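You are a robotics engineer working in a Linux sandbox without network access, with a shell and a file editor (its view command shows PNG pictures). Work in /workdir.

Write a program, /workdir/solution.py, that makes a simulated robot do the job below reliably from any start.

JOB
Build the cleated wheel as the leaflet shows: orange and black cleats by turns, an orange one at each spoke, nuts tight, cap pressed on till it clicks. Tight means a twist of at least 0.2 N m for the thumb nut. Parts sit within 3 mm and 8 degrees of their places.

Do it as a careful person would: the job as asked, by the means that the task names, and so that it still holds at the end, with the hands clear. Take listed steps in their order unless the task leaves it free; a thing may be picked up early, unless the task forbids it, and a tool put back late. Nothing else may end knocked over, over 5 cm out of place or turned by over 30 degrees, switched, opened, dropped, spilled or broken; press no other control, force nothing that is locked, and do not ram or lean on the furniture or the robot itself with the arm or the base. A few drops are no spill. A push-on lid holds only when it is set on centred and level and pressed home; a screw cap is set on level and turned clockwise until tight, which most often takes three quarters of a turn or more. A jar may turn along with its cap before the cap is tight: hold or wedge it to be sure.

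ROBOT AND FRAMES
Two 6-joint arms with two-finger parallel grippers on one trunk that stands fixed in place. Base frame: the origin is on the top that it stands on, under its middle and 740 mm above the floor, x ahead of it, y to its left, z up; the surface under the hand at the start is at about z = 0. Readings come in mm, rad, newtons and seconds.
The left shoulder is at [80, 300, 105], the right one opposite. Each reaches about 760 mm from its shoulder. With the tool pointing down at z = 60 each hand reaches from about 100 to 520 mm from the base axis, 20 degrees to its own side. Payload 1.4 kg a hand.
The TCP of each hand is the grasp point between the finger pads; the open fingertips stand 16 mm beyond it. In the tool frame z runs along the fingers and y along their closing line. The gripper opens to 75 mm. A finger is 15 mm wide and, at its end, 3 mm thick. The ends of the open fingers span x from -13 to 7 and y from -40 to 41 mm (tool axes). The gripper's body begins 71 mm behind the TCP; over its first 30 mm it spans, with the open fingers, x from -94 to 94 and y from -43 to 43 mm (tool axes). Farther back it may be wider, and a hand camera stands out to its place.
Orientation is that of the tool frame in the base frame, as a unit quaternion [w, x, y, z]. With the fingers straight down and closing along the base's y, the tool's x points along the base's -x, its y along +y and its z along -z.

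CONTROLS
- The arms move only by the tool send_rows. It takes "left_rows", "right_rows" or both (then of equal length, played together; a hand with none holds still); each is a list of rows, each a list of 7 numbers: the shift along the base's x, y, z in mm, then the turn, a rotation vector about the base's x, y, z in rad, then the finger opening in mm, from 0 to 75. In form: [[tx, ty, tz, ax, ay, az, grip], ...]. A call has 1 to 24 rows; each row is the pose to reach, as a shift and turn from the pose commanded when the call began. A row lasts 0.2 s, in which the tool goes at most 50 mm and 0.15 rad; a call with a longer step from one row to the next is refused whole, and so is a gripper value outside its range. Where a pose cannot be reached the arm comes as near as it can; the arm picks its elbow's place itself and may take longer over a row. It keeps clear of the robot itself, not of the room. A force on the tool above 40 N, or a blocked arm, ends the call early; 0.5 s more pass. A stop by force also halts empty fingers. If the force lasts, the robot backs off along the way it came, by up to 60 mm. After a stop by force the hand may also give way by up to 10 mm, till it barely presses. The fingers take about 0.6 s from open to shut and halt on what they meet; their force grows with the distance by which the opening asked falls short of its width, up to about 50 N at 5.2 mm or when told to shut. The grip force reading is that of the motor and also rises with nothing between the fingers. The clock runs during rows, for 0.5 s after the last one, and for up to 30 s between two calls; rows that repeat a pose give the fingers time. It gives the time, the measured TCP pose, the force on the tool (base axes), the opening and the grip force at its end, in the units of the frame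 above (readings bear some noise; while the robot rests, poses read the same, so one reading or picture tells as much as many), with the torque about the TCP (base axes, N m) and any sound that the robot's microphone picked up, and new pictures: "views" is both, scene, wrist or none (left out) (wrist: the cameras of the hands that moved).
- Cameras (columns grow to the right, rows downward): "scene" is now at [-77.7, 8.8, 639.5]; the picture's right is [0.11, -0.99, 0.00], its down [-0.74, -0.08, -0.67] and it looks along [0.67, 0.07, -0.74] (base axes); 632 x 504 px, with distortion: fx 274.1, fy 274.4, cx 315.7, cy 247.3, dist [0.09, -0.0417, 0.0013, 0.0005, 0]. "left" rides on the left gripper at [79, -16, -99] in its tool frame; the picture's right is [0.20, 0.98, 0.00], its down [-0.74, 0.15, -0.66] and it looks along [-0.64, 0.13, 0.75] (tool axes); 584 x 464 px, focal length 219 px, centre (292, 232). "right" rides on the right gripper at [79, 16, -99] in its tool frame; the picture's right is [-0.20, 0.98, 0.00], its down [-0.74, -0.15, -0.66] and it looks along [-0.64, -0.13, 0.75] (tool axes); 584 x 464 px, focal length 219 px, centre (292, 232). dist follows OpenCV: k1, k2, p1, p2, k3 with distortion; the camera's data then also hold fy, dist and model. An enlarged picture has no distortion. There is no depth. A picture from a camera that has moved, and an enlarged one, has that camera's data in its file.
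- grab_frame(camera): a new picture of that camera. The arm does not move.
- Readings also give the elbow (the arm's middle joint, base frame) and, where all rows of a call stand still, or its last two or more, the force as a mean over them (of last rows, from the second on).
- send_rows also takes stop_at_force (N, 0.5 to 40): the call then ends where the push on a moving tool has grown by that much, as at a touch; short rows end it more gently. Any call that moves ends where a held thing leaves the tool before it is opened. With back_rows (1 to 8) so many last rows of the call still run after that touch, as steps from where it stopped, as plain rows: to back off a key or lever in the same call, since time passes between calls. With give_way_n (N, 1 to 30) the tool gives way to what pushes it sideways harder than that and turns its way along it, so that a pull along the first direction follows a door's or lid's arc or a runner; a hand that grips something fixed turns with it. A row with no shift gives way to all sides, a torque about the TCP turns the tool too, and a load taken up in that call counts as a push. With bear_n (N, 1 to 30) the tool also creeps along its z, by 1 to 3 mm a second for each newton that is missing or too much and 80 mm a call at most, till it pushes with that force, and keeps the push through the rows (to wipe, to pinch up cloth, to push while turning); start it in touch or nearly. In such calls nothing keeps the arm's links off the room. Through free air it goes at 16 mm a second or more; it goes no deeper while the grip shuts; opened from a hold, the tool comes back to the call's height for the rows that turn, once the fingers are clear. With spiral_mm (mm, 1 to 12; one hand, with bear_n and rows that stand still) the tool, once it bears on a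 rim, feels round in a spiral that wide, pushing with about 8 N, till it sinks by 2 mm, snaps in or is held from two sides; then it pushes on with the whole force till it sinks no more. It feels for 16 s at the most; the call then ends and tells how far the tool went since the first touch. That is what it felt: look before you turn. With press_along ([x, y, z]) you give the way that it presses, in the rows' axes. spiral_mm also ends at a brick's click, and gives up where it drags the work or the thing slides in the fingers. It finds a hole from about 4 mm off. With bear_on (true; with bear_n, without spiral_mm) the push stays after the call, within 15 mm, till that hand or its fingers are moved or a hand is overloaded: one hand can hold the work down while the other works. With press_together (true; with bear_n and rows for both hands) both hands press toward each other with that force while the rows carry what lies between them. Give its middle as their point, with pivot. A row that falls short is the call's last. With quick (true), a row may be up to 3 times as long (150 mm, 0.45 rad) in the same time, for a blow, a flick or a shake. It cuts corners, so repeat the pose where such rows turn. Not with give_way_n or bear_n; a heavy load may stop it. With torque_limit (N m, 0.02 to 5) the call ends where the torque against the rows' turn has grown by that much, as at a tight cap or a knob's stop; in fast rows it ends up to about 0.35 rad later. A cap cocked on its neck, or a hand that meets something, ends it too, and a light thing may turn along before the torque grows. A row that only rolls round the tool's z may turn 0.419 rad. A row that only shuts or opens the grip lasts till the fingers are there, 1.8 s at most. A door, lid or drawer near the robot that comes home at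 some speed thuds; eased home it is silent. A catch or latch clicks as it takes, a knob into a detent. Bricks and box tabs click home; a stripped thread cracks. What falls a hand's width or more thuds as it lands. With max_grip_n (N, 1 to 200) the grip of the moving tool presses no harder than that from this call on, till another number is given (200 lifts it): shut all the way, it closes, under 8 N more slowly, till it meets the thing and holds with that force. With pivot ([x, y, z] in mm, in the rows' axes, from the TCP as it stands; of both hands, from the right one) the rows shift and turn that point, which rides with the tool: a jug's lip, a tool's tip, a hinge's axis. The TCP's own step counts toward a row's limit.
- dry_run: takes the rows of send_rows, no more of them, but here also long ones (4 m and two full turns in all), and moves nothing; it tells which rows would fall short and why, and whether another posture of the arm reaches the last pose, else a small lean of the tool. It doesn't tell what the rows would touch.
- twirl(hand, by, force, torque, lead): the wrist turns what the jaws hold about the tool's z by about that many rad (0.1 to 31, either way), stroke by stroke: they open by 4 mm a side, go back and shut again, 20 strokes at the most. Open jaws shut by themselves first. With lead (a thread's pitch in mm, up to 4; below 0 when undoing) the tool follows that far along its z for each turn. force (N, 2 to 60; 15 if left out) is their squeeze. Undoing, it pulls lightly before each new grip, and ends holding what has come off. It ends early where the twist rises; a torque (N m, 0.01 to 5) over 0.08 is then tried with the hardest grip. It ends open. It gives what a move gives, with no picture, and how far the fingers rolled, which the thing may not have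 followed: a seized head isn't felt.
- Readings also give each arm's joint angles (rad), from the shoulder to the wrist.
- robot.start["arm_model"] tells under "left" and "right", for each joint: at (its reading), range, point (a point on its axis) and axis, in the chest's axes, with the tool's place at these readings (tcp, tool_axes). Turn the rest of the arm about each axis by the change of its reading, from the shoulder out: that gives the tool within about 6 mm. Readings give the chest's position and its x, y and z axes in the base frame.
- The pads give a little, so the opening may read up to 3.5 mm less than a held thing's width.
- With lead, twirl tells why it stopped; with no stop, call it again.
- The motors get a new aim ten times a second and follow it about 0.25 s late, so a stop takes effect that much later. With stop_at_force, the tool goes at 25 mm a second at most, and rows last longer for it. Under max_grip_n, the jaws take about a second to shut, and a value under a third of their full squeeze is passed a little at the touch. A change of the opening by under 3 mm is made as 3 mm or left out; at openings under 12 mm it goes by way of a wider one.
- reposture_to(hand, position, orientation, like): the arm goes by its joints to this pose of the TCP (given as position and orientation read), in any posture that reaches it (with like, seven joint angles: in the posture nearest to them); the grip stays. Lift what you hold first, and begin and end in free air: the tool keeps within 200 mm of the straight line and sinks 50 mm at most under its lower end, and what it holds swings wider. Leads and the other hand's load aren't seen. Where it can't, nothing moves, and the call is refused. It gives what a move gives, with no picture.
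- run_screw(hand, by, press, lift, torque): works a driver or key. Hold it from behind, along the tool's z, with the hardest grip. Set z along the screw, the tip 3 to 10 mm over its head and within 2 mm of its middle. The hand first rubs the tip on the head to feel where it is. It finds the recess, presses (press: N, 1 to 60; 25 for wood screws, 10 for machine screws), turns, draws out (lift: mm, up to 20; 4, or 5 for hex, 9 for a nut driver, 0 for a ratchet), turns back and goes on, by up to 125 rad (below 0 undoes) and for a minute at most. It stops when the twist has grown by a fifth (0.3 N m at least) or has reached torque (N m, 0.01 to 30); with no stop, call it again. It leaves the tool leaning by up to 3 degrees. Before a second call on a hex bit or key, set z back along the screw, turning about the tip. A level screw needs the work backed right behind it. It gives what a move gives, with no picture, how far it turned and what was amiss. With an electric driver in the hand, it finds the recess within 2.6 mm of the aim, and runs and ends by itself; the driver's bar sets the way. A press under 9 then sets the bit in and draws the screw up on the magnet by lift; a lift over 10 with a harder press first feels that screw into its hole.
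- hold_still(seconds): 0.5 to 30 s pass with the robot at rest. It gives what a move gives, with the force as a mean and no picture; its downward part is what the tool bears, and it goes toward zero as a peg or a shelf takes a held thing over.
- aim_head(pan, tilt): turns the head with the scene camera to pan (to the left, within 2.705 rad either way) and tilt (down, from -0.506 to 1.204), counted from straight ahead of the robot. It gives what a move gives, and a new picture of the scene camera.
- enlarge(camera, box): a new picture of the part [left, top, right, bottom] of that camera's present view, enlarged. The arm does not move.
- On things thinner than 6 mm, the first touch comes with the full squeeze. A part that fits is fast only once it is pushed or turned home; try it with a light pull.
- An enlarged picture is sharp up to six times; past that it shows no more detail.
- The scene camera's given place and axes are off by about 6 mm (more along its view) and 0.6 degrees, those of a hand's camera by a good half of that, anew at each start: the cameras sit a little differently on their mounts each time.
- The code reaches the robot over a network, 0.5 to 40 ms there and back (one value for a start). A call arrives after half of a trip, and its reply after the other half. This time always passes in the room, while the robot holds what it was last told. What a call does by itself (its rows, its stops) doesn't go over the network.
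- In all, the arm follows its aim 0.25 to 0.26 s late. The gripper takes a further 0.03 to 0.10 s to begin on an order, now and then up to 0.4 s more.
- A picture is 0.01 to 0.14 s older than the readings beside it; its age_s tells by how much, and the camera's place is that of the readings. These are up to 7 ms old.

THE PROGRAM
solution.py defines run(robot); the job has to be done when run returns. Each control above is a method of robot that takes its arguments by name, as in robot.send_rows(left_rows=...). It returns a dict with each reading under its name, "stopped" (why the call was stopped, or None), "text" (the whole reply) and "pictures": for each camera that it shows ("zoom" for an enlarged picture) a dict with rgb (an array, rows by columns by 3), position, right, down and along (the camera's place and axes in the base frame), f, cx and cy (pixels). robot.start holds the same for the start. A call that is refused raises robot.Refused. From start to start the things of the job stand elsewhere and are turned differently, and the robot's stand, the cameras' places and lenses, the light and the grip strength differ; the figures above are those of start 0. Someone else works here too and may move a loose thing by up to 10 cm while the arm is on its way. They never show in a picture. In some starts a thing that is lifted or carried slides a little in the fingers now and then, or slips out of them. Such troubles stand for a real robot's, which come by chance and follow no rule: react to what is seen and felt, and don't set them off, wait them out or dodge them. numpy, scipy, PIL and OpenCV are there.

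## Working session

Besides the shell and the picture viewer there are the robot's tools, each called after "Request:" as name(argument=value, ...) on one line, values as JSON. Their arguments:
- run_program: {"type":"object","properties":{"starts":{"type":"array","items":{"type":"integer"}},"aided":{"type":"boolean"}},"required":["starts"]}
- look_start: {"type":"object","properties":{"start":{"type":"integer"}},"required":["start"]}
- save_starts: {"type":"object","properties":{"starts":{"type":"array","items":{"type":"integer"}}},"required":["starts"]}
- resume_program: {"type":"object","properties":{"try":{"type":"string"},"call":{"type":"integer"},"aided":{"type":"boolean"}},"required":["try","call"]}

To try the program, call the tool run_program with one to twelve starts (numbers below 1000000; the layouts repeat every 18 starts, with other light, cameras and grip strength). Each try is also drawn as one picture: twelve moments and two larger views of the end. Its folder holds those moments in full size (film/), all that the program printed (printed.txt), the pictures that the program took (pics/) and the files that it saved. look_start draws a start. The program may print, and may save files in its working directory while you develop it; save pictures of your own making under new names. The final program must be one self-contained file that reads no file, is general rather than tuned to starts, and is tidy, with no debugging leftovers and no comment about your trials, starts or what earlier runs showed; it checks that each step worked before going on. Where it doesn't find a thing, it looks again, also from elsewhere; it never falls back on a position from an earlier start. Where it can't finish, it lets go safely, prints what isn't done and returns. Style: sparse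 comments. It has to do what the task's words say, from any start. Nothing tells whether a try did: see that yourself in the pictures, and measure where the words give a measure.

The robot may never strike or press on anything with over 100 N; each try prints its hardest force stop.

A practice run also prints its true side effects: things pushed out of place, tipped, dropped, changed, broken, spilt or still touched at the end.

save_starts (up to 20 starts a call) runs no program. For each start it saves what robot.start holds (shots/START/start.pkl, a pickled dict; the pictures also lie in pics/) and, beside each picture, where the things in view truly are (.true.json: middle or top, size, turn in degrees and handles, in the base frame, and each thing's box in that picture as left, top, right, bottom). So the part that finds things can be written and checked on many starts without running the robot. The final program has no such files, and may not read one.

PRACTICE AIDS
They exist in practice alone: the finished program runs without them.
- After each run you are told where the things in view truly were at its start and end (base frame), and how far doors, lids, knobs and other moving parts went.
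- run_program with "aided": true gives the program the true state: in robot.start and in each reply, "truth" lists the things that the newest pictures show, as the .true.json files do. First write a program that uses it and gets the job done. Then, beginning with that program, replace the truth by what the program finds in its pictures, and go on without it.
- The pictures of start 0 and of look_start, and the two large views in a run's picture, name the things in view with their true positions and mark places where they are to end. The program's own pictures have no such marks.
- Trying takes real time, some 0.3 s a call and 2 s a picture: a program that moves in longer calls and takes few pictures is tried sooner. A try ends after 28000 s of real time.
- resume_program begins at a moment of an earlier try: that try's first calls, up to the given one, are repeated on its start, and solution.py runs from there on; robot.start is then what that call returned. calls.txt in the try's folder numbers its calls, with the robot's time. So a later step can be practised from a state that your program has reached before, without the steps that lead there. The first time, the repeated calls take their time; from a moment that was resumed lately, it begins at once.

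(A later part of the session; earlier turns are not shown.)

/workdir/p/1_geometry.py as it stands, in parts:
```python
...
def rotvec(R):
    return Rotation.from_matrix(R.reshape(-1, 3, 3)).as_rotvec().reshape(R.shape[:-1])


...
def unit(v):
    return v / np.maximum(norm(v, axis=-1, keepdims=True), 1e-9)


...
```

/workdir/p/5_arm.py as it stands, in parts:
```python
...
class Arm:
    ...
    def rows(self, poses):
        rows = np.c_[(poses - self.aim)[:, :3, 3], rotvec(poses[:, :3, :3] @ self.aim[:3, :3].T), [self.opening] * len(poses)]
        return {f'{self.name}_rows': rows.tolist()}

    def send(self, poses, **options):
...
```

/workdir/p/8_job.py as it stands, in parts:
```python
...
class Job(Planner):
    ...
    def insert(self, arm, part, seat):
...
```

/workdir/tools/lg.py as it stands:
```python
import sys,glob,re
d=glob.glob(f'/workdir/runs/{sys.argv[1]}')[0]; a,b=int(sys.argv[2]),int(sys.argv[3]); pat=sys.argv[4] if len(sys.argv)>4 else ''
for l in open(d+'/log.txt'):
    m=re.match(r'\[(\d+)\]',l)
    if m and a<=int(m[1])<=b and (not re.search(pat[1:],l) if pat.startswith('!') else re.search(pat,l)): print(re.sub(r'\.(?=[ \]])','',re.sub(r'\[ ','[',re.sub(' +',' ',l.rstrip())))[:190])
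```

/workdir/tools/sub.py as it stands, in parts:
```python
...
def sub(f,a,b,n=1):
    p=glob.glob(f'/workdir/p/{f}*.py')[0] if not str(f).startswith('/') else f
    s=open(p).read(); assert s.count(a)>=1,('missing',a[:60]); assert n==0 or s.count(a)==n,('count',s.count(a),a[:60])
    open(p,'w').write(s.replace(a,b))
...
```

```bash
cd /workdir && cat p/8_job.py
```

```text
# ---------------------------------------------------------------- the job

NUDGED = np.array([8, 8, 0, 0, 0, 0.1])
SLIPPED = np.array([2.5, 2.5, 3, 0.07, 0.07, 0.1])
RAISED = np.array([0, 0, 10, 0, 0, 0])
GRIPPED = [0.7, 0.7, 0.4, 0.012, 0.012, 0.03]
SEATED = [0.4, 0.4, 0.3, 0.003, 0.003, 0.01]
FINGER_ROOM = 14
REGRIP_COST = 2.0
FLEX = 0.45  # mm by which the readings overstate the travel, per newton
TIGHT = 0.24  # N m, with the wrist's own friction


class Seat:
    """Where a part belongs on its holder.

    over, entry and release are heights above that place: to come in at, to first meet the holder at, to let go at.
    """

    def __init__(self, holder, T, over, entry, release=0.0, push_fit=False):
        self.holder, self.local = holder, T
        self.over, self.entry, self.release, self.push_fit = over, entry, release, push_fit

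    def at(self, x=None):
        return self.holder.at(x) @ self.local


class Planner(Workspace):
    """Chooses arms and grips, and places on the table to change them at."""

    def strain(self, arm, part, holds, poses, heights, least_room=0.05):
        """The cost per pose, symmetry and hold, with the part raised by each height; infinite where it won't do."""
        tools = np.reshape(poses, (-1, 1, 1, 4, 4)) @ part.shape.symmetry[:, None] @ holds.poses
        tilt = np.arccos(np.clip(-tools[..., 2, 2], -1, 1))
        cost, solids = np.full(tilt.shape, np.inf), self.solids(part)
        downward = np.argwhere(tilt < 1.1)
        q, room = arm.solve(up(heights)[:, None] @ tools[tuple(downward.T)])
        room = room.min(0)
        reachable = np.flatnonzero(room > least_room)
        for first in range(0, len(reachable), 500):
            n = reachable[first:first + 500]
            i = tuple(downward[n].T)
            fingers, hand = self.clearance(arm, q[0, n], holds.widths[i[2]] + FINGER_ROOM, solids)
            strain = 0.06 / room[n] + 1 / np.maximum(fingers, 0.5) + 6 / np.maximum(hand, 3) + tilt[i] * (0.5 + 2 * tilt[i])
            own = np.minimum(*self.clearance(arm, q[0, n], holds.widths[i[2]] + FINGER_ROOM, placed(self.body())))
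            across = np.maximum(norm(tools[i][:, :3, 3] - arm.base, axis=1) - 400, 0) * (tools[i][:, 0, 3] < arm.base[0] + 20)
            strain += np.maximum(GUARD + 5 - own, 0) / 6 + across / 30 + arm.dread(q[0, n])
            cost[i] = np.where((fingers > 0) & (hand > 4), strain, np.inf)
        return cost

    def picking(self, part, poses):
        """The cost per arm, pose, symmetry and grip."""
        return np.array([self.strain(arm, part, part.shape.grips, poses, [0, 15]) for arm in self.arms])

    def seating(self, arm, part, holds, seat, least_room=0.05):
        return self.strain(arm, part, holds, seat.at(), [seat.release, seat.over], least_room)[0]

    def finishing(self, part, seat):
        """The cost per arm and grip of going straight to the seat."""
        grips = part.shape.grips
        return np.array([self.seating(arm, part, grips, seat).min(0) + grips.costs for arm in self.arms])

    def rests(self, part):
        """Poses for the part on free places of the table, handy for either arm or for both."""
        points = GRID[::6, ::6].reshape(-1, 3)
        edge = (self.table_half - abs(apply(inv(self.table), points)[:, :2])).min(1)
        gap = np.minimum(distances(points + Z, self.solids(part, -1000), 130), edge)
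        far = np.array([abs(norm((points - arm.base)[:, :2], axis=1) - 300) for arm in self.arms])
        chosen = []
        for cost in [far.max(0)] * 3 + [far[0], far[1]] * 3:
            cost = np.where(gap > part.shape.reach + 15, cost - 2 * gap, np.inf)
            if np.isfinite(cost).any():
                chosen.append(shift(points[cost.argmin()]) @ turn(Z, angles(12))[:, None] @ np.array(part.shape.rests))
                gap[norm(points - points[cost.argmin()], axis=1) < 70] = 0
        return np.reshape(chosen, (-1, 4, 4))

    def outlook(self, part, seat, rests):
        """The cost of finishing by way of the rests: per arm and grip when held, and per rest."""
        at_rest = self.picking(part, rests).min(2)
        held = direct = self.finishing(part, seat)
        for _ in range(4):
            resting = (at_rest + held[:, None]).min((0, 2)) + REGRIP_COST
            held = np.minimum(direct, (at_rest + resting[:, None]).min(1, initial=np.inf) + part.shape.grips.costs)
        return held, resting

    def choose_grip(self, part, seat):
        picking = self.picking(part, part.at())[:, 0]
        cost = picking + self.finishing(part, seat)[:, None]
        if cost.min() > picking.min() + REGRIP_COST + 1 or np.isinf(cost.min()):
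            cost = picking + self.outlook(part, seat, self.rests(part))[0][:, None]
        if np.isinf(cost.min()):
            raise Trouble(f'no way to take the {part.shape.name}')
        a, s, k = cheapest(cost)
        self.note('PLAN', part.shape.name, cost.min().round(2), self.arms[a].name, k, np.degrees(np.arccos(-part.shape.grips.poses[k][2, 2])).round())
        return self.arms[a], part.shape.symmetry[s] @ part.shape.grips.poses[k], part.shape.grips.widths[k]

    def choose_place(self, arm, part, seat, regrip):
        """Where the held part goes next: a pose on the table, or None for its seat."""
        hold = Holds([inv(arm.holding())])
        hold.widths += arm.reading('opening') - 4
        cost, place = self.seating(arm, part, hold, seat, 0.02), None
        if regrip or np.isinf(cost.min()):
            rests = self.rests(part)
            cost = self.strain(arm, part, hold, rests, [3, 15])[..., 0] + self.outlook(part, seat, rests)[1][:, None]
            if not np.isfinite(cost).any():
                raise Trouble(f'no place to set the {part.shape.name} down')
            cost, place = cost[cheapest(cost)[0]], rests[cheapest(cost)[0]]
        part.attach(arm, np.zeros(6), inv(part.shape.symmetry[cost.argmin()]))
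        return place

    def choose_pair(self, parts, seats):
        """Matches like parts to their seats and gives the pair that is hardest, while there is still most room."""
        picking = np.array([self.picking(part, part.at()).min((1, 2)) for part in parts])
        finishing = np.array([self.finishing(parts[0], seat) for seat in seats])
        cost = np.minimum((picking[:, None] + finishing).min((2, 3)), 10)
        i, k = max(zip(*linear_sum_assignment(cost)), key=lambda pair: cost[pair] * (cost[pair] < 10))
        return parts[i], seats[k]


class Job(Planner):
    def approach(self, arm, T, opening, height):
        arm.opening = opening
        self.go(arm, arm.reach(up(height) @ T))

    def pick(self, part, arm, grip, width):
        self.approach(arm, part.at() @ grip, width + FINGER_ROOM, 50)
        if part.parent is self.rack:
            self.look(arm.eye, self.rack, NUDGED)
        for height in (22, 0):
            if not self.look(arm.eye, part, part.in_own_axes(NUDGED)):
                part.lose()
                raise Trouble(f'the {part.shape.name} is not where it was')
            arm.glide(up(height) @ part.at() @ grip)
        self.look(arm.eye, part)
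        arm.creep(part.at() @ grip, 10 * Z, 1.5)
        arm.grip(0)
        if abs(arm.reading('opening') - width + 1.2) > 3.5:
            part.blur(part.in_own_axes(NUDGED / 2))
            raise Trouble(f'missed the {part.shape.name}')
        part.attach(arm, GRIPPED)
        part.local = shift(-Y * (part.local @ grip)[1, 3]) @ part.local
        arm.held = part
        arm.glide(up(60) @ arm.at())
        self.look(arm.eye, part, SLIPPED)

    def let_go(self, arm, T, sigma, holder=None):
        arm.grip(arm.reading('opening') + 11)
        arm.held.put(T, sigma, holder)
        arm.held = None
        arm.glide(up(50) @ arm.at())
        self.belief.fade(arm.slack, 0, SLACK)

    def set_down(self, arm, part, T):
        self.note('SETDOWN', T[:3].round(2).tolist())
        self.go(arm, arm.reach(up(50) @ T @ inv(arm.holding())))
        self.look(arm.eye, part, SLIPPED)
        arm.carry(up(10) @ T)
        self.look(arm.eye, part, SLIPPED)
        arm.carry(up(-3) @ T, 20, push=0)
        self.let_go(arm, T, np.zeros(6))
        part.lay(T, RESTING)

    def look_at_wheel(self, eye):
        view = self.frame(eye, self.stand, 0)
        for part in (self.stand, self.drum, self.plate):
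            if part.seat or part is self.stand:
                self.measure(view, eye, part)

    def miss(self, arm, part, seat, both_eyes=True):
        """Looks how far the held part is from its seat."""
        part.blur([0.15, 0.15, 0.15, 0.003, 0.003, 0.005])
        self.look_at_wheel(arm.eye)
        if not self.look(arm.eye, part, SLIPPED):
            self.look(arm.eye, part, 2.5 * SLIPPED)
        if both_eyes and self.in_sight(self.head.first, self.head, apply(part.at(), part.shape.body), part).mean() > 0.3:
            self.look(self.head, part)
        miss = untwist(part.seen_from(seat)())
        self.note('miss', miss * (1, 1, 1, 1000, 1000, 1000))
        return miss

    def align(self, arm, part, seat, goal, tolerance):
        for n in range(4):
            miss = self.miss(arm, part, seat, n == 0) - np.r_[goal, 0, 0, 0]
            if abs(miss[2]) < 3.5 and norm(miss[:2]) < (1.5 + 0.2 * n) * tolerance:
                return
            if norm(miss[:3]) > 4 or norm(miss[3:]) > 0.02 or norm(miss[:2]) > 1.5:
                arm.carry(seat.at() @ shift(goal), 40)
            arm.creep(seat.at() @ shift(goal) @ inv(arm.holding()), arm.holding()[:3, 3], tolerance)

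    def sink(self, arm, seat, contact, most):
        """Pushes down along the seat's axis, harder whenever nothing gives. contact is the part's pose in the tool."""
        def height():
            return (inv(seat.at()) @ arm.at() @ contact)[2, 3]

        force = 0
        while force <= most and not arm.snapped and arm.reading('contact_force')[2] < 34 and height() > -3 - FLEX * (force + 5):
            before = height()
            arm.glide(seat.at() @ up(before - 6) @ inv(contact), 20, push=force)
            self.note('SINK', force, height().round(1), arm.reading('contact_force'))
            force += 3 * (before - height() < 3)
        arm.relax()

    def insert(self, arm, part, seat):
        self.go(arm, arm.reach(seat.at() @ up(seat.over + 10) @ inv(arm.holding())))
        self.align(arm, part, seat, seat.over * Z, 3)
        caught = max(seat.entry - 12, (seat.entry + seat.release) / 2)
        for attempt in range(8):
            offset = level([polar(0.6 * np.sqrt(max(attempt - 1, 0)), 2.4 * attempt)], 0)[0]
            arm.carry(seat.at() @ shift(offset + (seat.entry + 5) * Z), 40)
            self.belief.fade(arm.slack, attempt == 0, SLACK)
            self.align(arm, part, seat, offset + (seat.entry + 4.5) * Z, 0.5)
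            arm.carry(seat.at() @ shift(offset + (seat.entry - 12) * Z), 20, push=0)
            self.note('PECK', untwist(part.seen_from(seat)()) * (1, 1, 1, 1000, 1000, 1000))
            if seat.push_fit:
                self.sink(arm, seat, arm.holding(), 18)
            elif seat.release + 2 < part.seen_from(seat)()[2, 3] < seat.entry - 6.5:
                arm.carry(seat.at() @ up(seat.release - 4), 30, push=0)
            self.belief.blur(arm.slack, [1.5, 1.5, 2.5, 0.012, 0.012, 0.012])
            miss = self.miss(arm, part, seat)
            if arm.snapped or miss[2] < caught or seat.push_fit and norm(miss[:2]) < 1 and miss[2] < seat.entry - 1:
                break
            if abs(miss[2] - seat.entry) < 3:
                # It stands on the rim, which tells its height and so its depth in the picture.
                on_rim = up(seat.entry - 0.2 - miss[2]) @ twist(miss)
                self.belief.update(part.seen_from(seat), on_rim, covariance([1e3, 1e3, 0.3, 10, 10, 10]))
                self.note('RIM', untwist(part.seen_from(seat)()) * (1, 1, 1, 1000, 1000, 1000))
        else:
            raise Trouble(f'the {part.shape.name} does not go in')
        part.seat = seat
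        self.let_go(arm, seat.local @ up(seat.release * (part.shape is NUT)), SEATED, seat.holder)

    def height(self, part):
        """Looks how high a part stands on its seat."""
        arm = min(self.arms, key=lambda arm: norm(arm.at()[:3, 3] - part.middle()))
        for roll in (None, 0):
            if roll is None or self.face(arm, part.middle(), 200, roll):
                self.look_at_wheel(arm.eye)
                if sum(self.look(eye, part, RAISED) for eye in (arm.eye, self.head)) > 0.45:
                    self.note('SEATED', untwist(part.seen_from(part.seat)()) * (1, 1, 1, 1000, 1000, 1000))
                    return part.seen_from(part.seat)()[2, 3]
        part.lose()
        raise Trouble(f'the {part.shape.name} is not in its place')

    def stroke(self, arm, nut):
        """The postures on the nut along the longest clockwise stroke."""
        T = nut.at() @ turn(Z, -angles(72))
        q, room = arm.solve(T @ NUT.grips.poses[0] @ inv(twist(self.belief.x[arm.slack])))
        fingers, hand = self.clearance(arm, q, 38, self.solids(nut))
        good = (room > 0.025) & (fingers > 1) & (hand > 10)
        lengths = [np.roll(good, -first).argmin() for first in range(72)]
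        return np.roll(q, -np.argmax(lengths), 0)[:max(lengths)]

    def tighten(self, nut):
        """Runs a nut down with a light grip, then turns it with the full grip till the twist shows that it is tight."""
        arm = max(self.arms, key=lambda arm: len(self.stroke(arm, nut)) - norm(nut.middle() - arm.base) / 100)
        q = self.stroke(arm, nut)
        if len(q) < 10:
            raise Trouble('no room to turn a thumb nut')
        grip = inv(nut.at()) @ arm.chain(q[len(q) // 2])[-1]
        self.approach(arm, nut.at() @ grip, 38, 30)
        self.look_at_wheel(arm.eye)
        arm.glide(nut.at() @ grip)
        down = False
        for _ in range(6 + 500 // len(q)):
            q = self.stroke(arm, nut)
            arm.follow(q[abs(q[:, 5] - arm.joints()[5]).argmin()::-1], rate=1.6)
            arm.grip(0, 200 if down else 30)
            twists = []
            for posture in q[1:9 * down]:
                arm.follow([posture], push=0)
                twists.append(arm.reading('moment')[2])
            if down:
                self.note('TWISTS', np.array(twists), arm.reading('grip_force'))
            if down and np.mean(twists[-5:]) > TIGHT:
                arm.grip(38)
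                arm.glide(up(50) @ arm.at())
                return
            arm.follow(q[8 * down:], push=0, rate=1.6)
            down = arm.reading('moment')[2] > 0.11
            self.note('STROKE', len(q), arm.reading('moment'), nut.seen_from(nut.seat)()[2, 3].round(1))
            nut.local = nut.local @ up(-np.clip(nut.seen_from(nut.seat)()[2, 3], 0, (len(q) - 1) / 72))
            arm.grip(36)
        raise Trouble('a thumb nut does not get tight')

    def press(self, part):
        """Presses a part down its seat with the fingertips."""
        pushes = part.shape.pushes
        cost = np.array([self.strain(arm, part, pushes, part.at(), [5, 10])[0] + pushes.costs for arm in self.arms])
        if np.isinf(cost.min()):
            raise Trouble(f'no room to press the {part.shape.name}')
        a, s, k = cheapest(cost)
        arm, push = self.arms[a], part.shape.symmetry[s] @ pushes.poses[k]
        self.approach(arm, part.at() @ push, pushes.widths[k], 25)
        self.look_at_wheel(arm.eye)
        arm.glide(up(6) @ part.at() @ push, 40)
        arm.creep(up(6) @ part.at() @ push, TIP * Z, 0.7)
        self.sink(arm, part.seat, inv(push), 33 if part.seat.push_fit else 6)
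        arm.glide(up(40) @ arm.at())
        arm.grip(50)

    def settle(self, part):
        """Checks a part that was let go on its seat, and brings it home."""
        if part.shape is NUT:
            self.height(part)
            self.tighten(part)
        for _ in range(4):
            if self.height(part) < 2 and (part is not self.cap or any(arm.snapped for arm in self.arms)):
                return
            self.press(part)
        raise Trouble(f'the {part.shape.name} does not go home')

    def back_off(self, part, seat):
        """Gets the hands clear after a trouble. A part that has left the fingers over its seat may have dropped in."""
        for arm in self.arms:
            arm.mishaps.append(arm.joints())
            if arm.held:
                arm.grip(0)
            if arm.held and arm.reading('opening') < 3:
                arm.held = None
                self.check_seat(part, seat, seat.over + 15) or part.lose()
            if distances(arm.at()[:3, 3], self.solids()) < 65:
                if not arm.held:
                    arm.grip(arm.reading('opening') + 10)
                arm.glide(up(50) @ arm.at())
                self.belief.fade(arm.slack, 0, SLACK)

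    @staticmethod
    def check_seat(part, seat, height):
        """Takes a part that is in line with its seat, below a height, to be on it."""
        T = part.seen_from(seat)() @ part.shape.symmetry
        miss = untwist(T)
        if ((norm(miss[:, :2], axis=1) < 4) & (abs(miss[:, 2]) < height) & (norm(miss[:, 3:], axis=1) < 0.2)).any():
            part.put(seat.local, SEATED, seat.holder)
            part.seat = seat
        return part.seat

    def bring(self, part, seat, regrip):
        if not part.found:
            self.search([part])
            self.check_seat(part, seat, seat.entry - 5)
        for _ in range(5):
            if part.seat:
                return self.settle(part)
            if part.parent not in self.arms:
                self.pick(part, *self.choose_grip(part, seat))
                regrip = False
            place = self.choose_place(part.parent, part, seat, regrip)
            if place is None:
                self.insert(part.parent, part, seat)
            else:
                self.set_down(part.parent, part, place)
        raise Trouble(f'no grip brings the {part.shape.name} to its place')

    def install(self, parts, seats):
        parts, seats = list(parts), list(seats)
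        while parts:
            part, seat = self.choose_pair(parts, seats)
            for attempt in itertools.count():
                try:
                    if attempt:
                        self.back_off(part, seat)
                    self.bring(part, seat, attempt > 1)
                    break
                except Trouble as trouble:
                    self.note('TROUBLE', trouble)
                    if attempt == 9:
                        raise
            parts.remove(part)
            seats.remove(seat)
            for arm in self.arms:
                arm.mishaps.clear()
            self.note('CK', self)

    def steps(self):
        slots = [Seat(self.drum, turn(Z, angle) @ shift(66 * X), 54, 46, 24) for angle in angles(12)]
        return [([self.drum], [Seat(self.stand, up(34), 92, 66.5)]),
                (self.cleats[:6], slots[1::2]),
                (self.cleats[6:], slots[::2]),
                ([self.plate], [Seat(self.stand, up(80), 46, 20.5)]),
                (self.nuts, [Seat(self.stand, shift((*stud, 84)), 30, 16.5, 6) for stud in STUDS]),
                ([self.bearing], [Seat(self.stand, up(84), 46, 36, push_fit=True)]),
                ([self.cap], [Seat(self.stand, up(110), 20, 9.5, push_fit=True)])]

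    def build(self):
        self.survey()
        self.note('CK', self)
        for parts, seats in self.steps():
            self.install(parts, seats)

    def note(self, *words):
        pass
```

```bash
cd /workdir && cat p/6_scene.py p/4_belief.py
```

```text
# ---------------------------------------------------------------- finding and measuring

SHAPES = [LEAFLET, STAND, DRUM, RACK, PLATE, BEARING, CAP] + [NUT] * 3 + [ORANGE] * 6 + [BLACK] * 6
SPOTTED = [5, 5, 0.4, 0.002, 0.002, 0.08]
ANYWHERE = [100, 100, 0, 0, 0, 0]
SEEN = 0.36
PICTURE_NOISE = np.diag(np.square([0.1] * 3 + [0.001] * 3))


class Scene:
    """The arms, the cameras and everything on the table."""

    def __init__(self, robot):
        self.robot, self.belief = robot, Belief()
        self.arms = [Arm(robot, self.belief, name) for name in ('left', 'right')]
        self.head = Eye(robot, self.belief, 'scene', [5, 5, 10] + [0.01] * 3)
        self.parts = [Part(self.belief, shape) for shape in SHAPES]
        self.leaflet, self.stand, self.drum, self.rack, self.plate, self.bearing, self.cap = self.parts[:7]
        self.nuts, self.cleats = self.parts[7:10], self.parts[10:]
        for cleat, (x, y) in zip(self.cleats, POCKETS):
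            cleat.put(shift((x - cleat.shape.middle[0], y, 4)), [1.5, 0.7, 0.3, 0.003, 0.003, 0.02], self.rack)
        for arm in self.arms:
            self.measure_fingers(arm, arm.eye.first)
        self.table, self.table_half = self.find_table(self.head.first)

    def find_table(self, view):
        seen = overhead(view, self.head.at(), view.mask('table'), 0) > 0.5
        seen = cv2.morphologyEx(seen.astype('u1'), cv2.MORPH_OPEN, np.ones((5, 5), 'u1')) > 0
        centre, size, angle = cv2.minAreaRect(GRID[seen][:, :2].astype('f4'))
        return shift((*centre, 0)) @ turn(Z, np.radians(angle)), np.array(size) / 2

    def measure_fingers(self, arm, view):
        edges = np.vstack([np.c_[apply(T, FINGER.edges[:, :3]), FINGER.edges[:, 3:6] @ T[:3, :3].T, FINGER.edges[:, 6]]
                           for T in arm.fingers()])
        tool = lambda x: inv(arm.eye.at(x)) @ arm.at(x)
        T, S = self.belief.spread(tool)
        fits = [view.fit(edges, T, x, inv(S), (5, 4, 3, 2, 1, 0.5)) for x in [np.zeros(6), *self.guesses(view, edges, T, S)]]
        x, info, _ = max(fits, key=lambda fit: fit[2].mean())
        self.absorb(tool, T, x, info, inv(S))

    def absorb(self, function, T, x, info, prior, scale_error=0.0):
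        noise = inv(info + 1e-3 * prior)
        depth = np.r_[inv(T)[:3, 3] * scale_error, 0, 0, 0]
        self.belief.update(function, T @ twist(x), noise + PICTURE_NOISE + np.outer(depth, depth), noise @ prior @ x)

    def in_sight(self, view, eye, P, skip=None):
        """Which of the points are in the picture with nothing in front of them."""
        camera = eye.at()
        seen = view.shows(apply(inv(camera), P))
        blockers = [(part.shape, part.at()) for part in self.parts if part.found and part is not skip]
        for arm in self.arms:
            blockers += [(FINGER, arm.at() @ T) for T in arm.fingers()]
            centres, radii = arm.balls(arm.joints(), arm.reading('opening'))
            big = (radii > 13) & (norm(centres - camera[:3, 3], axis=1) > 80)
            ray, centres = P - camera[:3, 3], centres[big] - camera[:3, 3]
            share = np.clip(ray @ centres.T / (ray * ray).sum(1)[:, None], 0, 1)
            seen &= (norm(share[..., None] * ray[:, None] - centres, axis=2) > radii[big]).all(1)
        for shape, T in blockers:
            seen[seen] = ~shape.hides(apply(inv(T), P[seen]), (inv(T) @ camera)[:3, 3])
        return seen

    @staticmethod
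    def guesses(view, edges, T, S, count=3):
        """Searches the poses T @ twist(x) that the covariance S allows, from coarse to fine."""
        P = apply(T @ twist(1e-5 * np.eye(7, 6, -1)), edges[:, :3])
        uv = view.pixel(P)
        J = ((uv[1:] - uv[0]) * normals(P[0], edges[:, 3:6] @ T[:3, :3].T)).sum(2) / 1e-5
        M = J @ J.T / len(edges)
        sway = np.sqrt(abs(np.linalg.eigvals(M @ S)))
        blur = next((b for b in (2, 4, 8) if np.prod(np.maximum(1, 2.5 * sway / b)) < 800), 16)
        n = int(np.clip(3 * np.prod(np.maximum(1, 2.5 * sway / blur)), 200, 5000))
        x = RANDOM.multivariate_normal(np.zeros(6), S, n) * RANDOM.uniform(0.3, 1.1, (n, 1))
        while True:
            score = view.rate(edges, T @ twist(x), blur) - 0.004 * (x @ inv(S) * x).sum(1)
            best = []
            for _ in range(count):
                best.append(x[score.argmax()])
                score[((x - best[-1]) @ M * (x - best[-1])).sum(1) < 2 * blur ** 2] = -np.inf
            if blur <= 4:
                return best
            x = np.repeat(best, 150, 0) + RANDOM.multivariate_normal(np.zeros(6), inv(inv(S) + 3 * M / blur ** 2), 150 * count)
            blur //= 2

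    def match(self, view, eye, part, loose=np.zeros(6)):
        """Fits a part near its believed pose. Gives the share of its edges that are seen, and the fit."""
        shape = part.shape
        T, S = self.belief.spread(part.seen_from(eye))
        S = 3 * S + covariance(loose) + 4 * PICTURE_NOISE
        edges = shape.samples(inv(T)[:3, 3])
        edges = edges[~shape.hides(edges[:, :3], inv(T)[:3, 3])]
        shown = self.in_sight(view, eye, apply(part.at(), edges[:, :3]), part)
        if shown.sum() < max(20, 0.12 * len(edges)):
            return 0.0, None
        edges, prior = edges[shown], inv(S)
        pixel = T[2, 3] / view.f
        fits = [view.fit(edges, T, x, prior, (4 * pixel, 2.5 * pixel)) for x in self.guesses(view, edges, T, S)]
        x = max(fits, key=lambda fit: fit[2].mean() - 0.004 * fit[0] @ prior @ fit[0])[0]
        x, info, support = view.fit(edges, T, x, prior, (max(1.5 * pixel, 0.4), max(pixel, 0.3), max(pixel, 0.25)))
        P = apply(part.at() @ twist(x), shape.body)
        P = P[self.in_sight(view, eye, P, part)]
        u, v = np.round(view.pixel(apply(inv(eye.at()), P))).astype(int).T
        coloured = view.mask(shape.colours[0][0])[v, u].mean() if len(P) > 5 and not shape.big else 1
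        self.coloured = coloured
        return support.mean() * min(1, coloured / (0.3 if shape is BEARING else 0.6)), (T, x, info, prior)

    def measure(self, view, eye, part, loose=None, guessed=np.zeros(6)):
        """Updates the belief from a part in a picture and gives its support, or zero where it is not seen.

        loose is how far it may have been moved unnoticed, guessed how little its pose owes to other pictures.
        """
        support, fit = self.match(view, eye, part)
        if loose is not None:
            moved_support, moved_fit = self.match(view, eye, part, loose)
            if moved_support > max(support + 0.05, SEEN):
                part.blur(2 * loose)
                support, fit = moved_support, moved_fit
        if support <= SEEN:
            return 0.0
        part.blur(guessed)
        self.absorb(part.seen_from(eye), *fit, 0.002 if part.shape.big else 0.04)
        return support

    def frame(self, eye, part, margin=8):
        T, S = self.belief.spread(part.seen_from(eye))
        radius = norm(part.shape.corners - part.shape.middle, axis=1).max()
        return eye.zoom(part.middle(), 0.9 * radius + margin + 2 * np.sqrt(S.diagonal()[:3].max()))

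    def look(self, eye, part, loose=None):
        return self.measure(self.frame(eye, part, 8 if loose is None else 8 + 2 * abs(loose).max()), eye, part, loose)

    def body(self):
        return [(POST, np.eye(4))] + [(FOOT, arm.mount.at()) for arm in self.arms]

    def open_view(self, view, eye, blank, on_table=True):
        """The pixels that show neither the robot nor the found parts of the shapes to blank."""
        to_camera, camera = inv(eye.at()), inv(self.table) @ eye.at()
        pixels = np.stack(np.meshgrid(*map(np.arange, view.size)), -1)
        rays = np.dstack([(pixels - view.centre) / view.f, np.ones(pixels.shape[:2])]) @ camera[:3, :3].T
        hits = camera[:2, 3] + rays[..., :2] * (camera[2, 3] - 20) / np.maximum(-rays[..., 2:], 1e-3)
        near = (norm(hits - camera[:2, 3], axis=2) < 350) | (eye is self.head)
        mask = (near & (abs(hits) < self.table_half - 25).all(2) | (not on_table)).astype('u1')
        parts = sorted((part for part in self.parts if part.found), key=lambda part: part.middle()[2])
        for shape, T in [(part.shape, part.at()) for part in parts] + self.body():
            for rim in shape.rims:
                P = apply(to_camera @ T, rim)
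                if P[:, 2].min() > 10 and shape in (*blank, POST, FOOT, PLATE):
                    hull, value = cv2.convexHull(np.round(view.pixel(P)).astype('i4')), int(shape not in (*blank, POST, FOOT))
                    cv2.polylines(cv2.fillConvexPoly(mask, hull, value), [hull], True, value, int(5 * view.f / P[0, 2]) + 1)
        for arm in self.arms:
            centres, radii = arm.balls(arm.joints(), arm.reading('opening'))
            for P, r in zip(apply(to_camera, centres), radii):
                if P[2] > r + 20:
                    cv2.circle(mask, view.pixel(P).astype(int).tolist(), int(view.f * (r + 7) * norm(P) / P[2] ** 2), 0, -1)
        return mask > 0

    def find(self, part, eye, view):
        """Looks for a part that stands on the table by its colours and confirms it by its edges."""
        shape, part.found = part.shape, False
        open_view = self.open_view(view, eye, SHAPES, shape is not LEAFLET)
        for T in spots(view, eye.at(), shape.colours, angles(72)[:72 // shape.turns], open_view, 2):
            sigma = np.multiply(SPOTTED, [2, 2, 1, 1, 1, shape.big])
            part.put(T, sigma)
            if shape is not LEAFLET:
                close = self.frame(eye, part, 15)
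                poses = T @ turn(Z, {STAND: angles(4), DRUM: angles(24)[:8]}.get(shape, [0]))
                self.choose(part, poses, sigma, [(close, eye)])
                if not self.measure(close, eye, part, guessed=ANYWHERE) or self.taken(part):
                    continue
            for found in [part] + [cleat for cleat in self.cleats if cleat.parent is part]:
                found.found = True
            return True
        return False

    def choose(self, part, poses, sigma, views):
        """Puts the part at that one of the poses near which it fits the views best, and gives that support."""
        supports = []
        for T in poses:
            part.lay(T, sigma)
            supports.append(sum(self.match(view, eye, part)[0] for view, eye in views))
        part.lay(poses[np.argmax(supports)], sigma)
        return max(supports)

    def taken(self, part):
        """Whether a part was mistaken for another one that is known to be there."""
        for other in self.parts:
            if other.found and not other.shape.big and norm(other.middle() - part.middle()) < 60:
                doubt = self.belief.spread(other.seen_from(part))[1].diagonal()[:3].sum() ** 0.5
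                if norm(other.middle() - part.middle()) < 12 + 3 * doubt:
                    return True
        return False
# ---------------------------------------------------------------- what is believed

def covariance(sigma):
    """sigma holds a deviation for each axis, or independent deviations as rows."""
    rows = np.diag(sigma) if np.ndim(sigma) == 1 else sigma
    return rows.T @ rows


class Belief:
    """The state and covariance of the Kalman filter. Poses are functions of the state."""

    def __init__(self):
        self.x, self.P = np.zeros(0), np.zeros((0, 0))

    def add(self, sigma):
        block = slice(len(self.x), len(self.x) + len(sigma))
        self.x, self.P = np.pad(self.x, (0, len(sigma))), np.pad(self.P, (0, len(sigma)))
        self.blur(block, sigma)
        return block

    def blur(self, block, sigma):
        self.P[block, block] += covariance(sigma)

    def fade(self, block, keep, sigma):
        self.x[block] *= keep
        self.P[block] *= keep
        self.P[:, block] *= keep
        self.blur(block, np.sqrt(1 - keep ** 2) * np.array(sigma))

    def slope(self, function):
        T = function(self.x + 1e-5 * np.eye(len(self.x) + 1, len(self.x), -1))
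        return T[0], untwist(inv(T[0]) @ T[1:]).T / 1e-5

    def spread(self, function):
        T, J = self.slope(function)
        return T, J @ self.P @ J.T

    def update(self, function, measured, noise, extra=0):
        before = self.x
        for _ in range(3):
            T, J = self.slope(function)
            gain = solve(J @ self.P @ J.T + noise, J @ self.P).T
            self.x = before + gain @ (untwist(inv(T) @ measured) + extra + J @ (self.x - before))
        rest = np.eye(len(before)) - gain @ J
        self.P = rest @ self.P @ rest.T + gain @ noise @ gain.T


class Frame:
    """An uncertain pose, in the base frame or riding on a parent."""

    def __init__(self, belief, T, sigma, parent=None):
        self.belief, self.block = belief, belief.add(sigma)
        self.local, self.parent = T, parent

    def at(self, x=None):
        x = self.belief.x if x is None else x
        T = self.local @ twist(x[..., self.block])
        return self.parent.at(x) @ T if self.parent else T

    def seen_from(self, other):
        return lambda x=None: inv(other.at(x)) @ self.at(x)

    def blur(self, sigma):
        self.belief.blur(self.block, sigma)

    def put(self, T, sigma, parent=None):
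        self.local, self.parent = T, parent
        self.belief.fade(self.block, 0, sigma)

    def attach(self, parent, sigma, symmetry=np.eye(4)):
        belief = self.belief
        self.local, J = belief.slope(lambda x: self.seen_from(parent)(x) @ symmetry)
        self.parent = parent
        belief.x[self.block] = 0
        belief.P[self.block] = J @ belief.P
        belief.P[:, self.block] = belief.P @ J.T
        self.blur(sigma)


class Part(Frame):
    def __init__(self, belief, shape):
        super().__init__(belief, np.eye(4), np.zeros(6))
        self.shape, self.found, self.lost, self.seat = shape, False, False, None

    def lose(self):
        self.put(self.at(), np.zeros(6))
        self.found, self.lost, self.seat = False, True, None

    def in_own_axes(self, sigma):
        return np.diag(sigma) @ np.kron(np.eye(2), self.at()[:3, :3])

    def lay(self, T, sigma):
        """Like put, with the deviations in the base's axes."""
        self.put(T, np.zeros(6))
        self.blur(self.in_own_axes(sigma))

    def middle(self):
        return apply(self.at(), self.shape.middle)[0]


class Eye(Frame):
    def __init__(self, robot, belief, name, sigma, arm=None):
        self.robot, self.name = robot, name
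        self.first = View(robot.start['pictures'][name])
        super().__init__(belief, inv(arm.aim) @ self.first.given if arm else self.first.given, sigma, arm)

    def whole(self):
        return View(self.robot.grab_frame(camera=self.name)['pictures'][self.name], self.first.gain)

    def zoom(self, point, radius):
        full = self.first
        P = apply(inv(self.at()), point)
        uv = cv2.projectPoints(P, np.zeros(3), np.zeros(3), full.lens, full.distortion)[0].ravel()
        half = full.size / 2 * np.clip(2 * radius * full.f * norm(P) / P[0, 2] ** 2 / full.size[1], 1 / 6, 1)
        uv = np.clip(uv, half, full.size - half)
        reply = self.robot.enlarge(camera=self.name, box=[int(v) for v in np.round([*(uv - half), *(uv + half)])])
        return View(reply['pictures']['zoom'], full.gain)
```

```bash
cd /workdir && for s in 5 11 13; do grep -h dry_run runs/040_start$s/log.txt | sed -E 's/.*\(row [0-9]+: //; s/; short by.*//' | cut -c1-70 | sort | uniq -c | sort -rn | head -6; echo; done; grep -h dry_run runs/040_start*/log.txt | sed -E 's/.*short by ([0-9.]+) mm and ([0-9.]+) rad.*/\1 \2/' | awk '{printf "%d\n", $2*2}' | sort -n | uniq -c | tr '\n' ';'; grep -h 'dry_run' runs/040_start5/log.txt | sed -n '1p;60p;120p' | cut -c1-400
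```

```text
    340 joint 4 at its end (1 is at the shoulder)
    183 the arm would meet the other arm
     15 joint 6 at its end (1 is at the shoulder)
      4 joint 4, 6 at its end (1 is at the shoulder)
      2 the arm can't take that pose from this posture
      1 the arm would meet the robot's body

    175 joint 4 at its end (1 is at the shoulder)
     28 joint 6 at its end (1 is at the shoulder)
      6 joint 4, 6 at its end (1 is at the shoulder)
      2 the arm can't take that pose from this posture

    170 joint 4 at its end (1 is at the shoulder)
    103 joint 6 at its end (1 is at the shoulder)
     15 joint 4, 6 at its end (1 is at the shoulder)
      9 the arm can't take that pose from this posture

    184 0;     15 4;    151 5;     26 6;     18 7;     34 8;     27 9;    114 10;    455 11;     29 12;[22] dry_run ['left hand would fall short: row 22, 23, 24 (row 22: joint 4 at its end (1 is at the shoulder); short by 15.0 mm and 5.882 rad; another posture of the arm reaches the last pose)'] None
[100] dry_run ['right hand would fall short: row 21, 22, 23, 24 (row 21: joint 4 at its end (1 is at the shoulder); short by 12.0 mm and 5.882 rad; another posture of the arm reaches the last pose)'] None
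[702] dry_run ['right hand would fall short: row 21, 22, 23, 24 (row 21: joint 4 at its end (1 is at the shoulder); short by 14.0 mm and 5.585 rad; another posture of the arm reaches the last pose)'] None
```

```bash
cd /workdir && cat tools/sub.py && python3 - <<'E'
import sys; sys.path.insert(0,'tools')
from sub import *
sub(5,"""        rows = np.c_[(poses - self.aim)[:, :3, 3], rotvec(poses[:, :3, :3] @ self.aim[:3, :3].T), [self.opening] * len(poses)]
        return {f'{self.name}_rows': rows.tolist()}
""","""        turns = rotvec(poses[:, :3, :3] @ self.aim[:3, :3].T)
        for last, this in zip(turns, turns[1:]):
            if norm(this - last) > np.pi:
                this -= 2 * np.pi * unit(this)
        return {f'{self.name}_rows': np.c_[(poses - self.aim)[:, :3, 3], turns, [self.opening] * len(poses)].tolist()}
""")
E
python3 tools/lg.py 040_start5 690 9999 '!dry_run|match|SINK' | cut -c1-150 | head -90; grep 'other arm' runs/040_start5/log.txt | cut -c1-220 | sed -n '1p;30p;100p'
```

```text
import glob
def sub(f,a,b,n=1):
    p=glob.glob(f'/workdir/p/{f}*.py')[0] if not str(f).startswith('/') else f
    s=open(p).read(); assert s.count(a)>=1,('missing',a[:60]); assert n==0 or s.count(a)==n,('count',s.count(a),a[:60])
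    open(p,'w').write(s.replace(a,b))
def between(f,a,b,new):
    p=glob.glob(f'/workdir/p/{f}*.py')[0] if not str(f).startswith('/') else f
    s=open(p).read(); i=s.index(a); j=s.index(b,i+1) if b else len(s)
    open(p,'w').write(s[:i]+new+s[j:])
[700] TROUBLE no clear way for the right arm
[701] grip right (0,) 12.4 56.4
[725] TROUBLE no clear way for the right arm
[726] grip right (0,) 12.4 55.9
[726] SETDOWN [[-0.5, 0.87, 0.0, 248.75], [-0.87, -0.5, 0.0, -411.77], [0.0, 0.0, 1.0, 0.0]]
[728] move right 1 [245 -419 97] err [-0 -0.8 -0.1] [-1 -2 1 -4 2 -4] F [1.6 -1.4 1 ]
[730] move right 4 [245 -418 57] err [0.1 1.7 -0.3] [-1 4 -1 4 -8 -1] F [-0.3 -0.5 0.5]
[732] move right 2 [245 -418 45] err [-0.4 1.1 2.5] [0 -3 -7 15 -3 4] F [-1.5 -1.1 3.5]
[733] grip right (np.float64(23.4),) 23.5 0.1
[734] move right 6 [246 -418 97] err [0.1 0.8 0.7] [1 -6 2 0 -2 3] F [0.9 0 -0.2]
[734] PLAN black cleat 0.99 right 9 0.0
[739] move right 2 [244 -420 97] err [-2.1 -1.1 -2.2] [-6 1 9 -4 2 -5] F [-0.5 -0.1 -0.4]
[741] move right 3 [244 -419 69] err [-0.3 0.5 -0.9] [5 6 -0 1 4 5] F [0 -0.8 0 ]
[743] move right 3 [244 -418 47] err [-1.6 0.6 -2.4] [-1 7 4 -0 -2 -3] F [0.5 -1.2 0.3]
[748] grip right (0,) 12.6 56.0
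[749] move right 7 [244 -419 107] err [1.4 0.5 2.3] [4 6 -14 9 0 10] F [-0.4 0.5 -0.5]
[753] move right 2 [263 -158 145] err [-0.1 -0.1 0.4] [0 -3 1 -0 1 2] F [0.1 0.4 -0.2]
[756] miss [0.25 0.09 64.69 -0.85 2.27 -1.11]
[757] move right 2 [263 -159 134] err [-0.1 0.2 0.6] [0 0 -2 1 -1 -6] F [-0.2 -0.7 0.4]
[759] miss [0.21 -0.21 54.37 -1.7 -0.77 1.72]
[760] move right 1 [263 -159 132] err [0.8 -0.3 -1.1] [-0 -1 4 -7 4 0] F [-0.2 -0.4 0.3]
[763] miss [-0.97 -0.44 50.13 -2.82 5.71 3.69]
[767] miss [-0.35 -0.25 50.61 -3.59 4.98 1.56]
[768] move right 2 [263 -159 115] err [0.1 0 -0.4] [-2 2 0 -1 -4 -2] F [0 -0.5 1.2]
[768] PECK [0.15 -0.05 33.61 0.48 -4.13 -0.39]
[769] move right 2 [263 -159 101] err [0.5 0.1 0.9] [1 -2 -3 2 3 7] F [0.2 -0.2 0 ]
[772] miss [-0.51 -0.77 20.61 -2.93 8.03 17.83]
[773] grip right (np.float64(23.4),) 23.5 0.0
[774] move right 5 [263 -158 150] err [0.1 -0.7 0.5] [-4 -5 2 -2 -2 -6] F [-1.2 -1.1 -0.9]
[777] SEATED [-0.43 -0.38 0.11 -0.18 0.06 1.03]
[777] CHECKPOINT 777 cpu 90
[777] PLAN clamp plate 4.1 left 48 0.0
[779] move right 1 [266 -364 297] err [-2.9 -0 2.9] [-8 -7 -9 9 -7 -8] F [0.7 0 1.2]
[782] move left 2 [-71 186 72] err [0.9 -0.3 -0.5] [-3 2 1 0 2 -4] F [0.4 -0.6 0.3]
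[783] TROUBLE the clamp plate is not where it was
[786] move left 2 [270 293 298] err [1.7 3.8 -1.5] [-11 6 2 -2 4 -15] F [0 -1.3 -0.9]
[788] move right 1 [276 -300 297] err [1.1 0.9 -1.3] [5 7 -1 1 3 7] F [-0.8 -0.6 -0.3]
[790] find clamp plate scene True [-76.8 276.7 -0.1 65 0 ]
[790] PLAN clamp plate 4.16 left 60 0.0
[792] move right 1 [266 -364 297] err [-0.3 0.5 0.8] [1 -3 -1 0 -2 -4] F [1.2 0.5 1.4]
[794] move left 1 [-77 277 72] err [-0.8 2.4 1.2] [14 -13 1 2 -3 16] F [0.4 -1.2 0.3]
[796] move left 3 [-79 276 44] err [0.7 1.2 -0.7] [8 6 0 2 2 2] F [-0.5 0.6 1.2]
[798] move left 3 [-79 276 22] err [-0.3 0.9 -0.6] [9 9 -2 -0 2 6] F [-0.5 -0.2 0.8]
[800] grip left (0,) 37.2 56.1
[801] move left 7 [-79 276 81] err [1.2 0.4 2.3] [-1 -6 -6 12 0 -1] F [0.2 0.3 -2.3]
[802] SETDOWN [[0.87, 0.5, 0.0, 148.0], [-0.5, 0.87, 0.0, -84.0], [0.0, 0.0, 1.0, 0.0]]
[805] move left 3 [149 -84 71] err [0.5 -1.8 0.6] [-4 6 -12 4 -7 -1] F [-0.3 2.5 -2.7]
[807] move left 5 [149 -84 31] err [0.1 -0 -0 ] [-0 1 -2 1 -0 3] F [0.3 -0.6 -0.6]
[809] move left 2 [149 -84 18] err [-0 -0.1 2.1] [-0 -3 -3 6 -0 -3] F [-1 -2.6 3.1]
[810] grip left (np.float64(48.2),) 48.3 0.0
[811] move left 5 [149 -85 69] err [1 0.8 -2.5] [-3 9 -3 5 -2 -6] F [-0.5 -0.4 -0.9]
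[811] PLAN clamp plate 1.25 right 54 0.0
[859] TROUBLE no clear way for the right arm
[860] grip left (np.float64(58.3),) 58.3 0.0
[861] move left 5 [150 -84 117] err [0.7 0.5 -1.1] [-2 1 3 -1 -0 -3] F [0 1.9 -0.5]
[861] PLAN clamp plate 1.25 right 24 0.0
[904] TROUBLE no clear way for the right arm
[904] PLAN clamp plate 1.25 right 18 0.0
[942] TROUBLE no clear way for the right arm
[942] PLAN clamp plate 1.3 right 48 0.0
[988] TROUBLE no clear way for the right arm
[988] PLAN clamp plate 1.38 right 66 0.0
[1026] TROUBLE no clear way for the right arm
[1026] PLAN clamp plate 1.44 right 1 10.0
[1075] TROUBLE no clear way for the right arm
[1075] PLAN clamp plate 1.48 right 43 10.0
[1124] TROUBLE no clear way for the right arm
[1124] PLAN clamp plate 1.8 right 13 10.0
[1164] TROUBLE no clear way for the right arm
[1164] PLAN clamp plate 1.81 right 60 0.0
[1213] TROUBLE no clear way for the right arm
[1213] Traceback (most recent call last):
[1213] cpu 123
[836] dry_run ['right hand would fall short: row 17, 18, 19, 20, 21, 22, 23, 24 (row 17: the arm would meet the other arm; short by 13.0 mm and 0.052 rad; no clear posture reaches the last pose from here)'] None
[891] dry_run ['right hand would fall short: row 18, 19, 20, 21, 22, 23, 24 (row 18: the arm would meet the other arm; short by 12.0 mm and 0.07 rad; no clear posture reaches the last pose from here)'] None
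[1057] dry_run ['right hand would fall short: row 19, 20, 21, 22, 23, 24 (row 19: the arm would meet the other arm; short by 7.0 mm and 0.035 rad; no clear posture reaches the last pose from here)'] None
```

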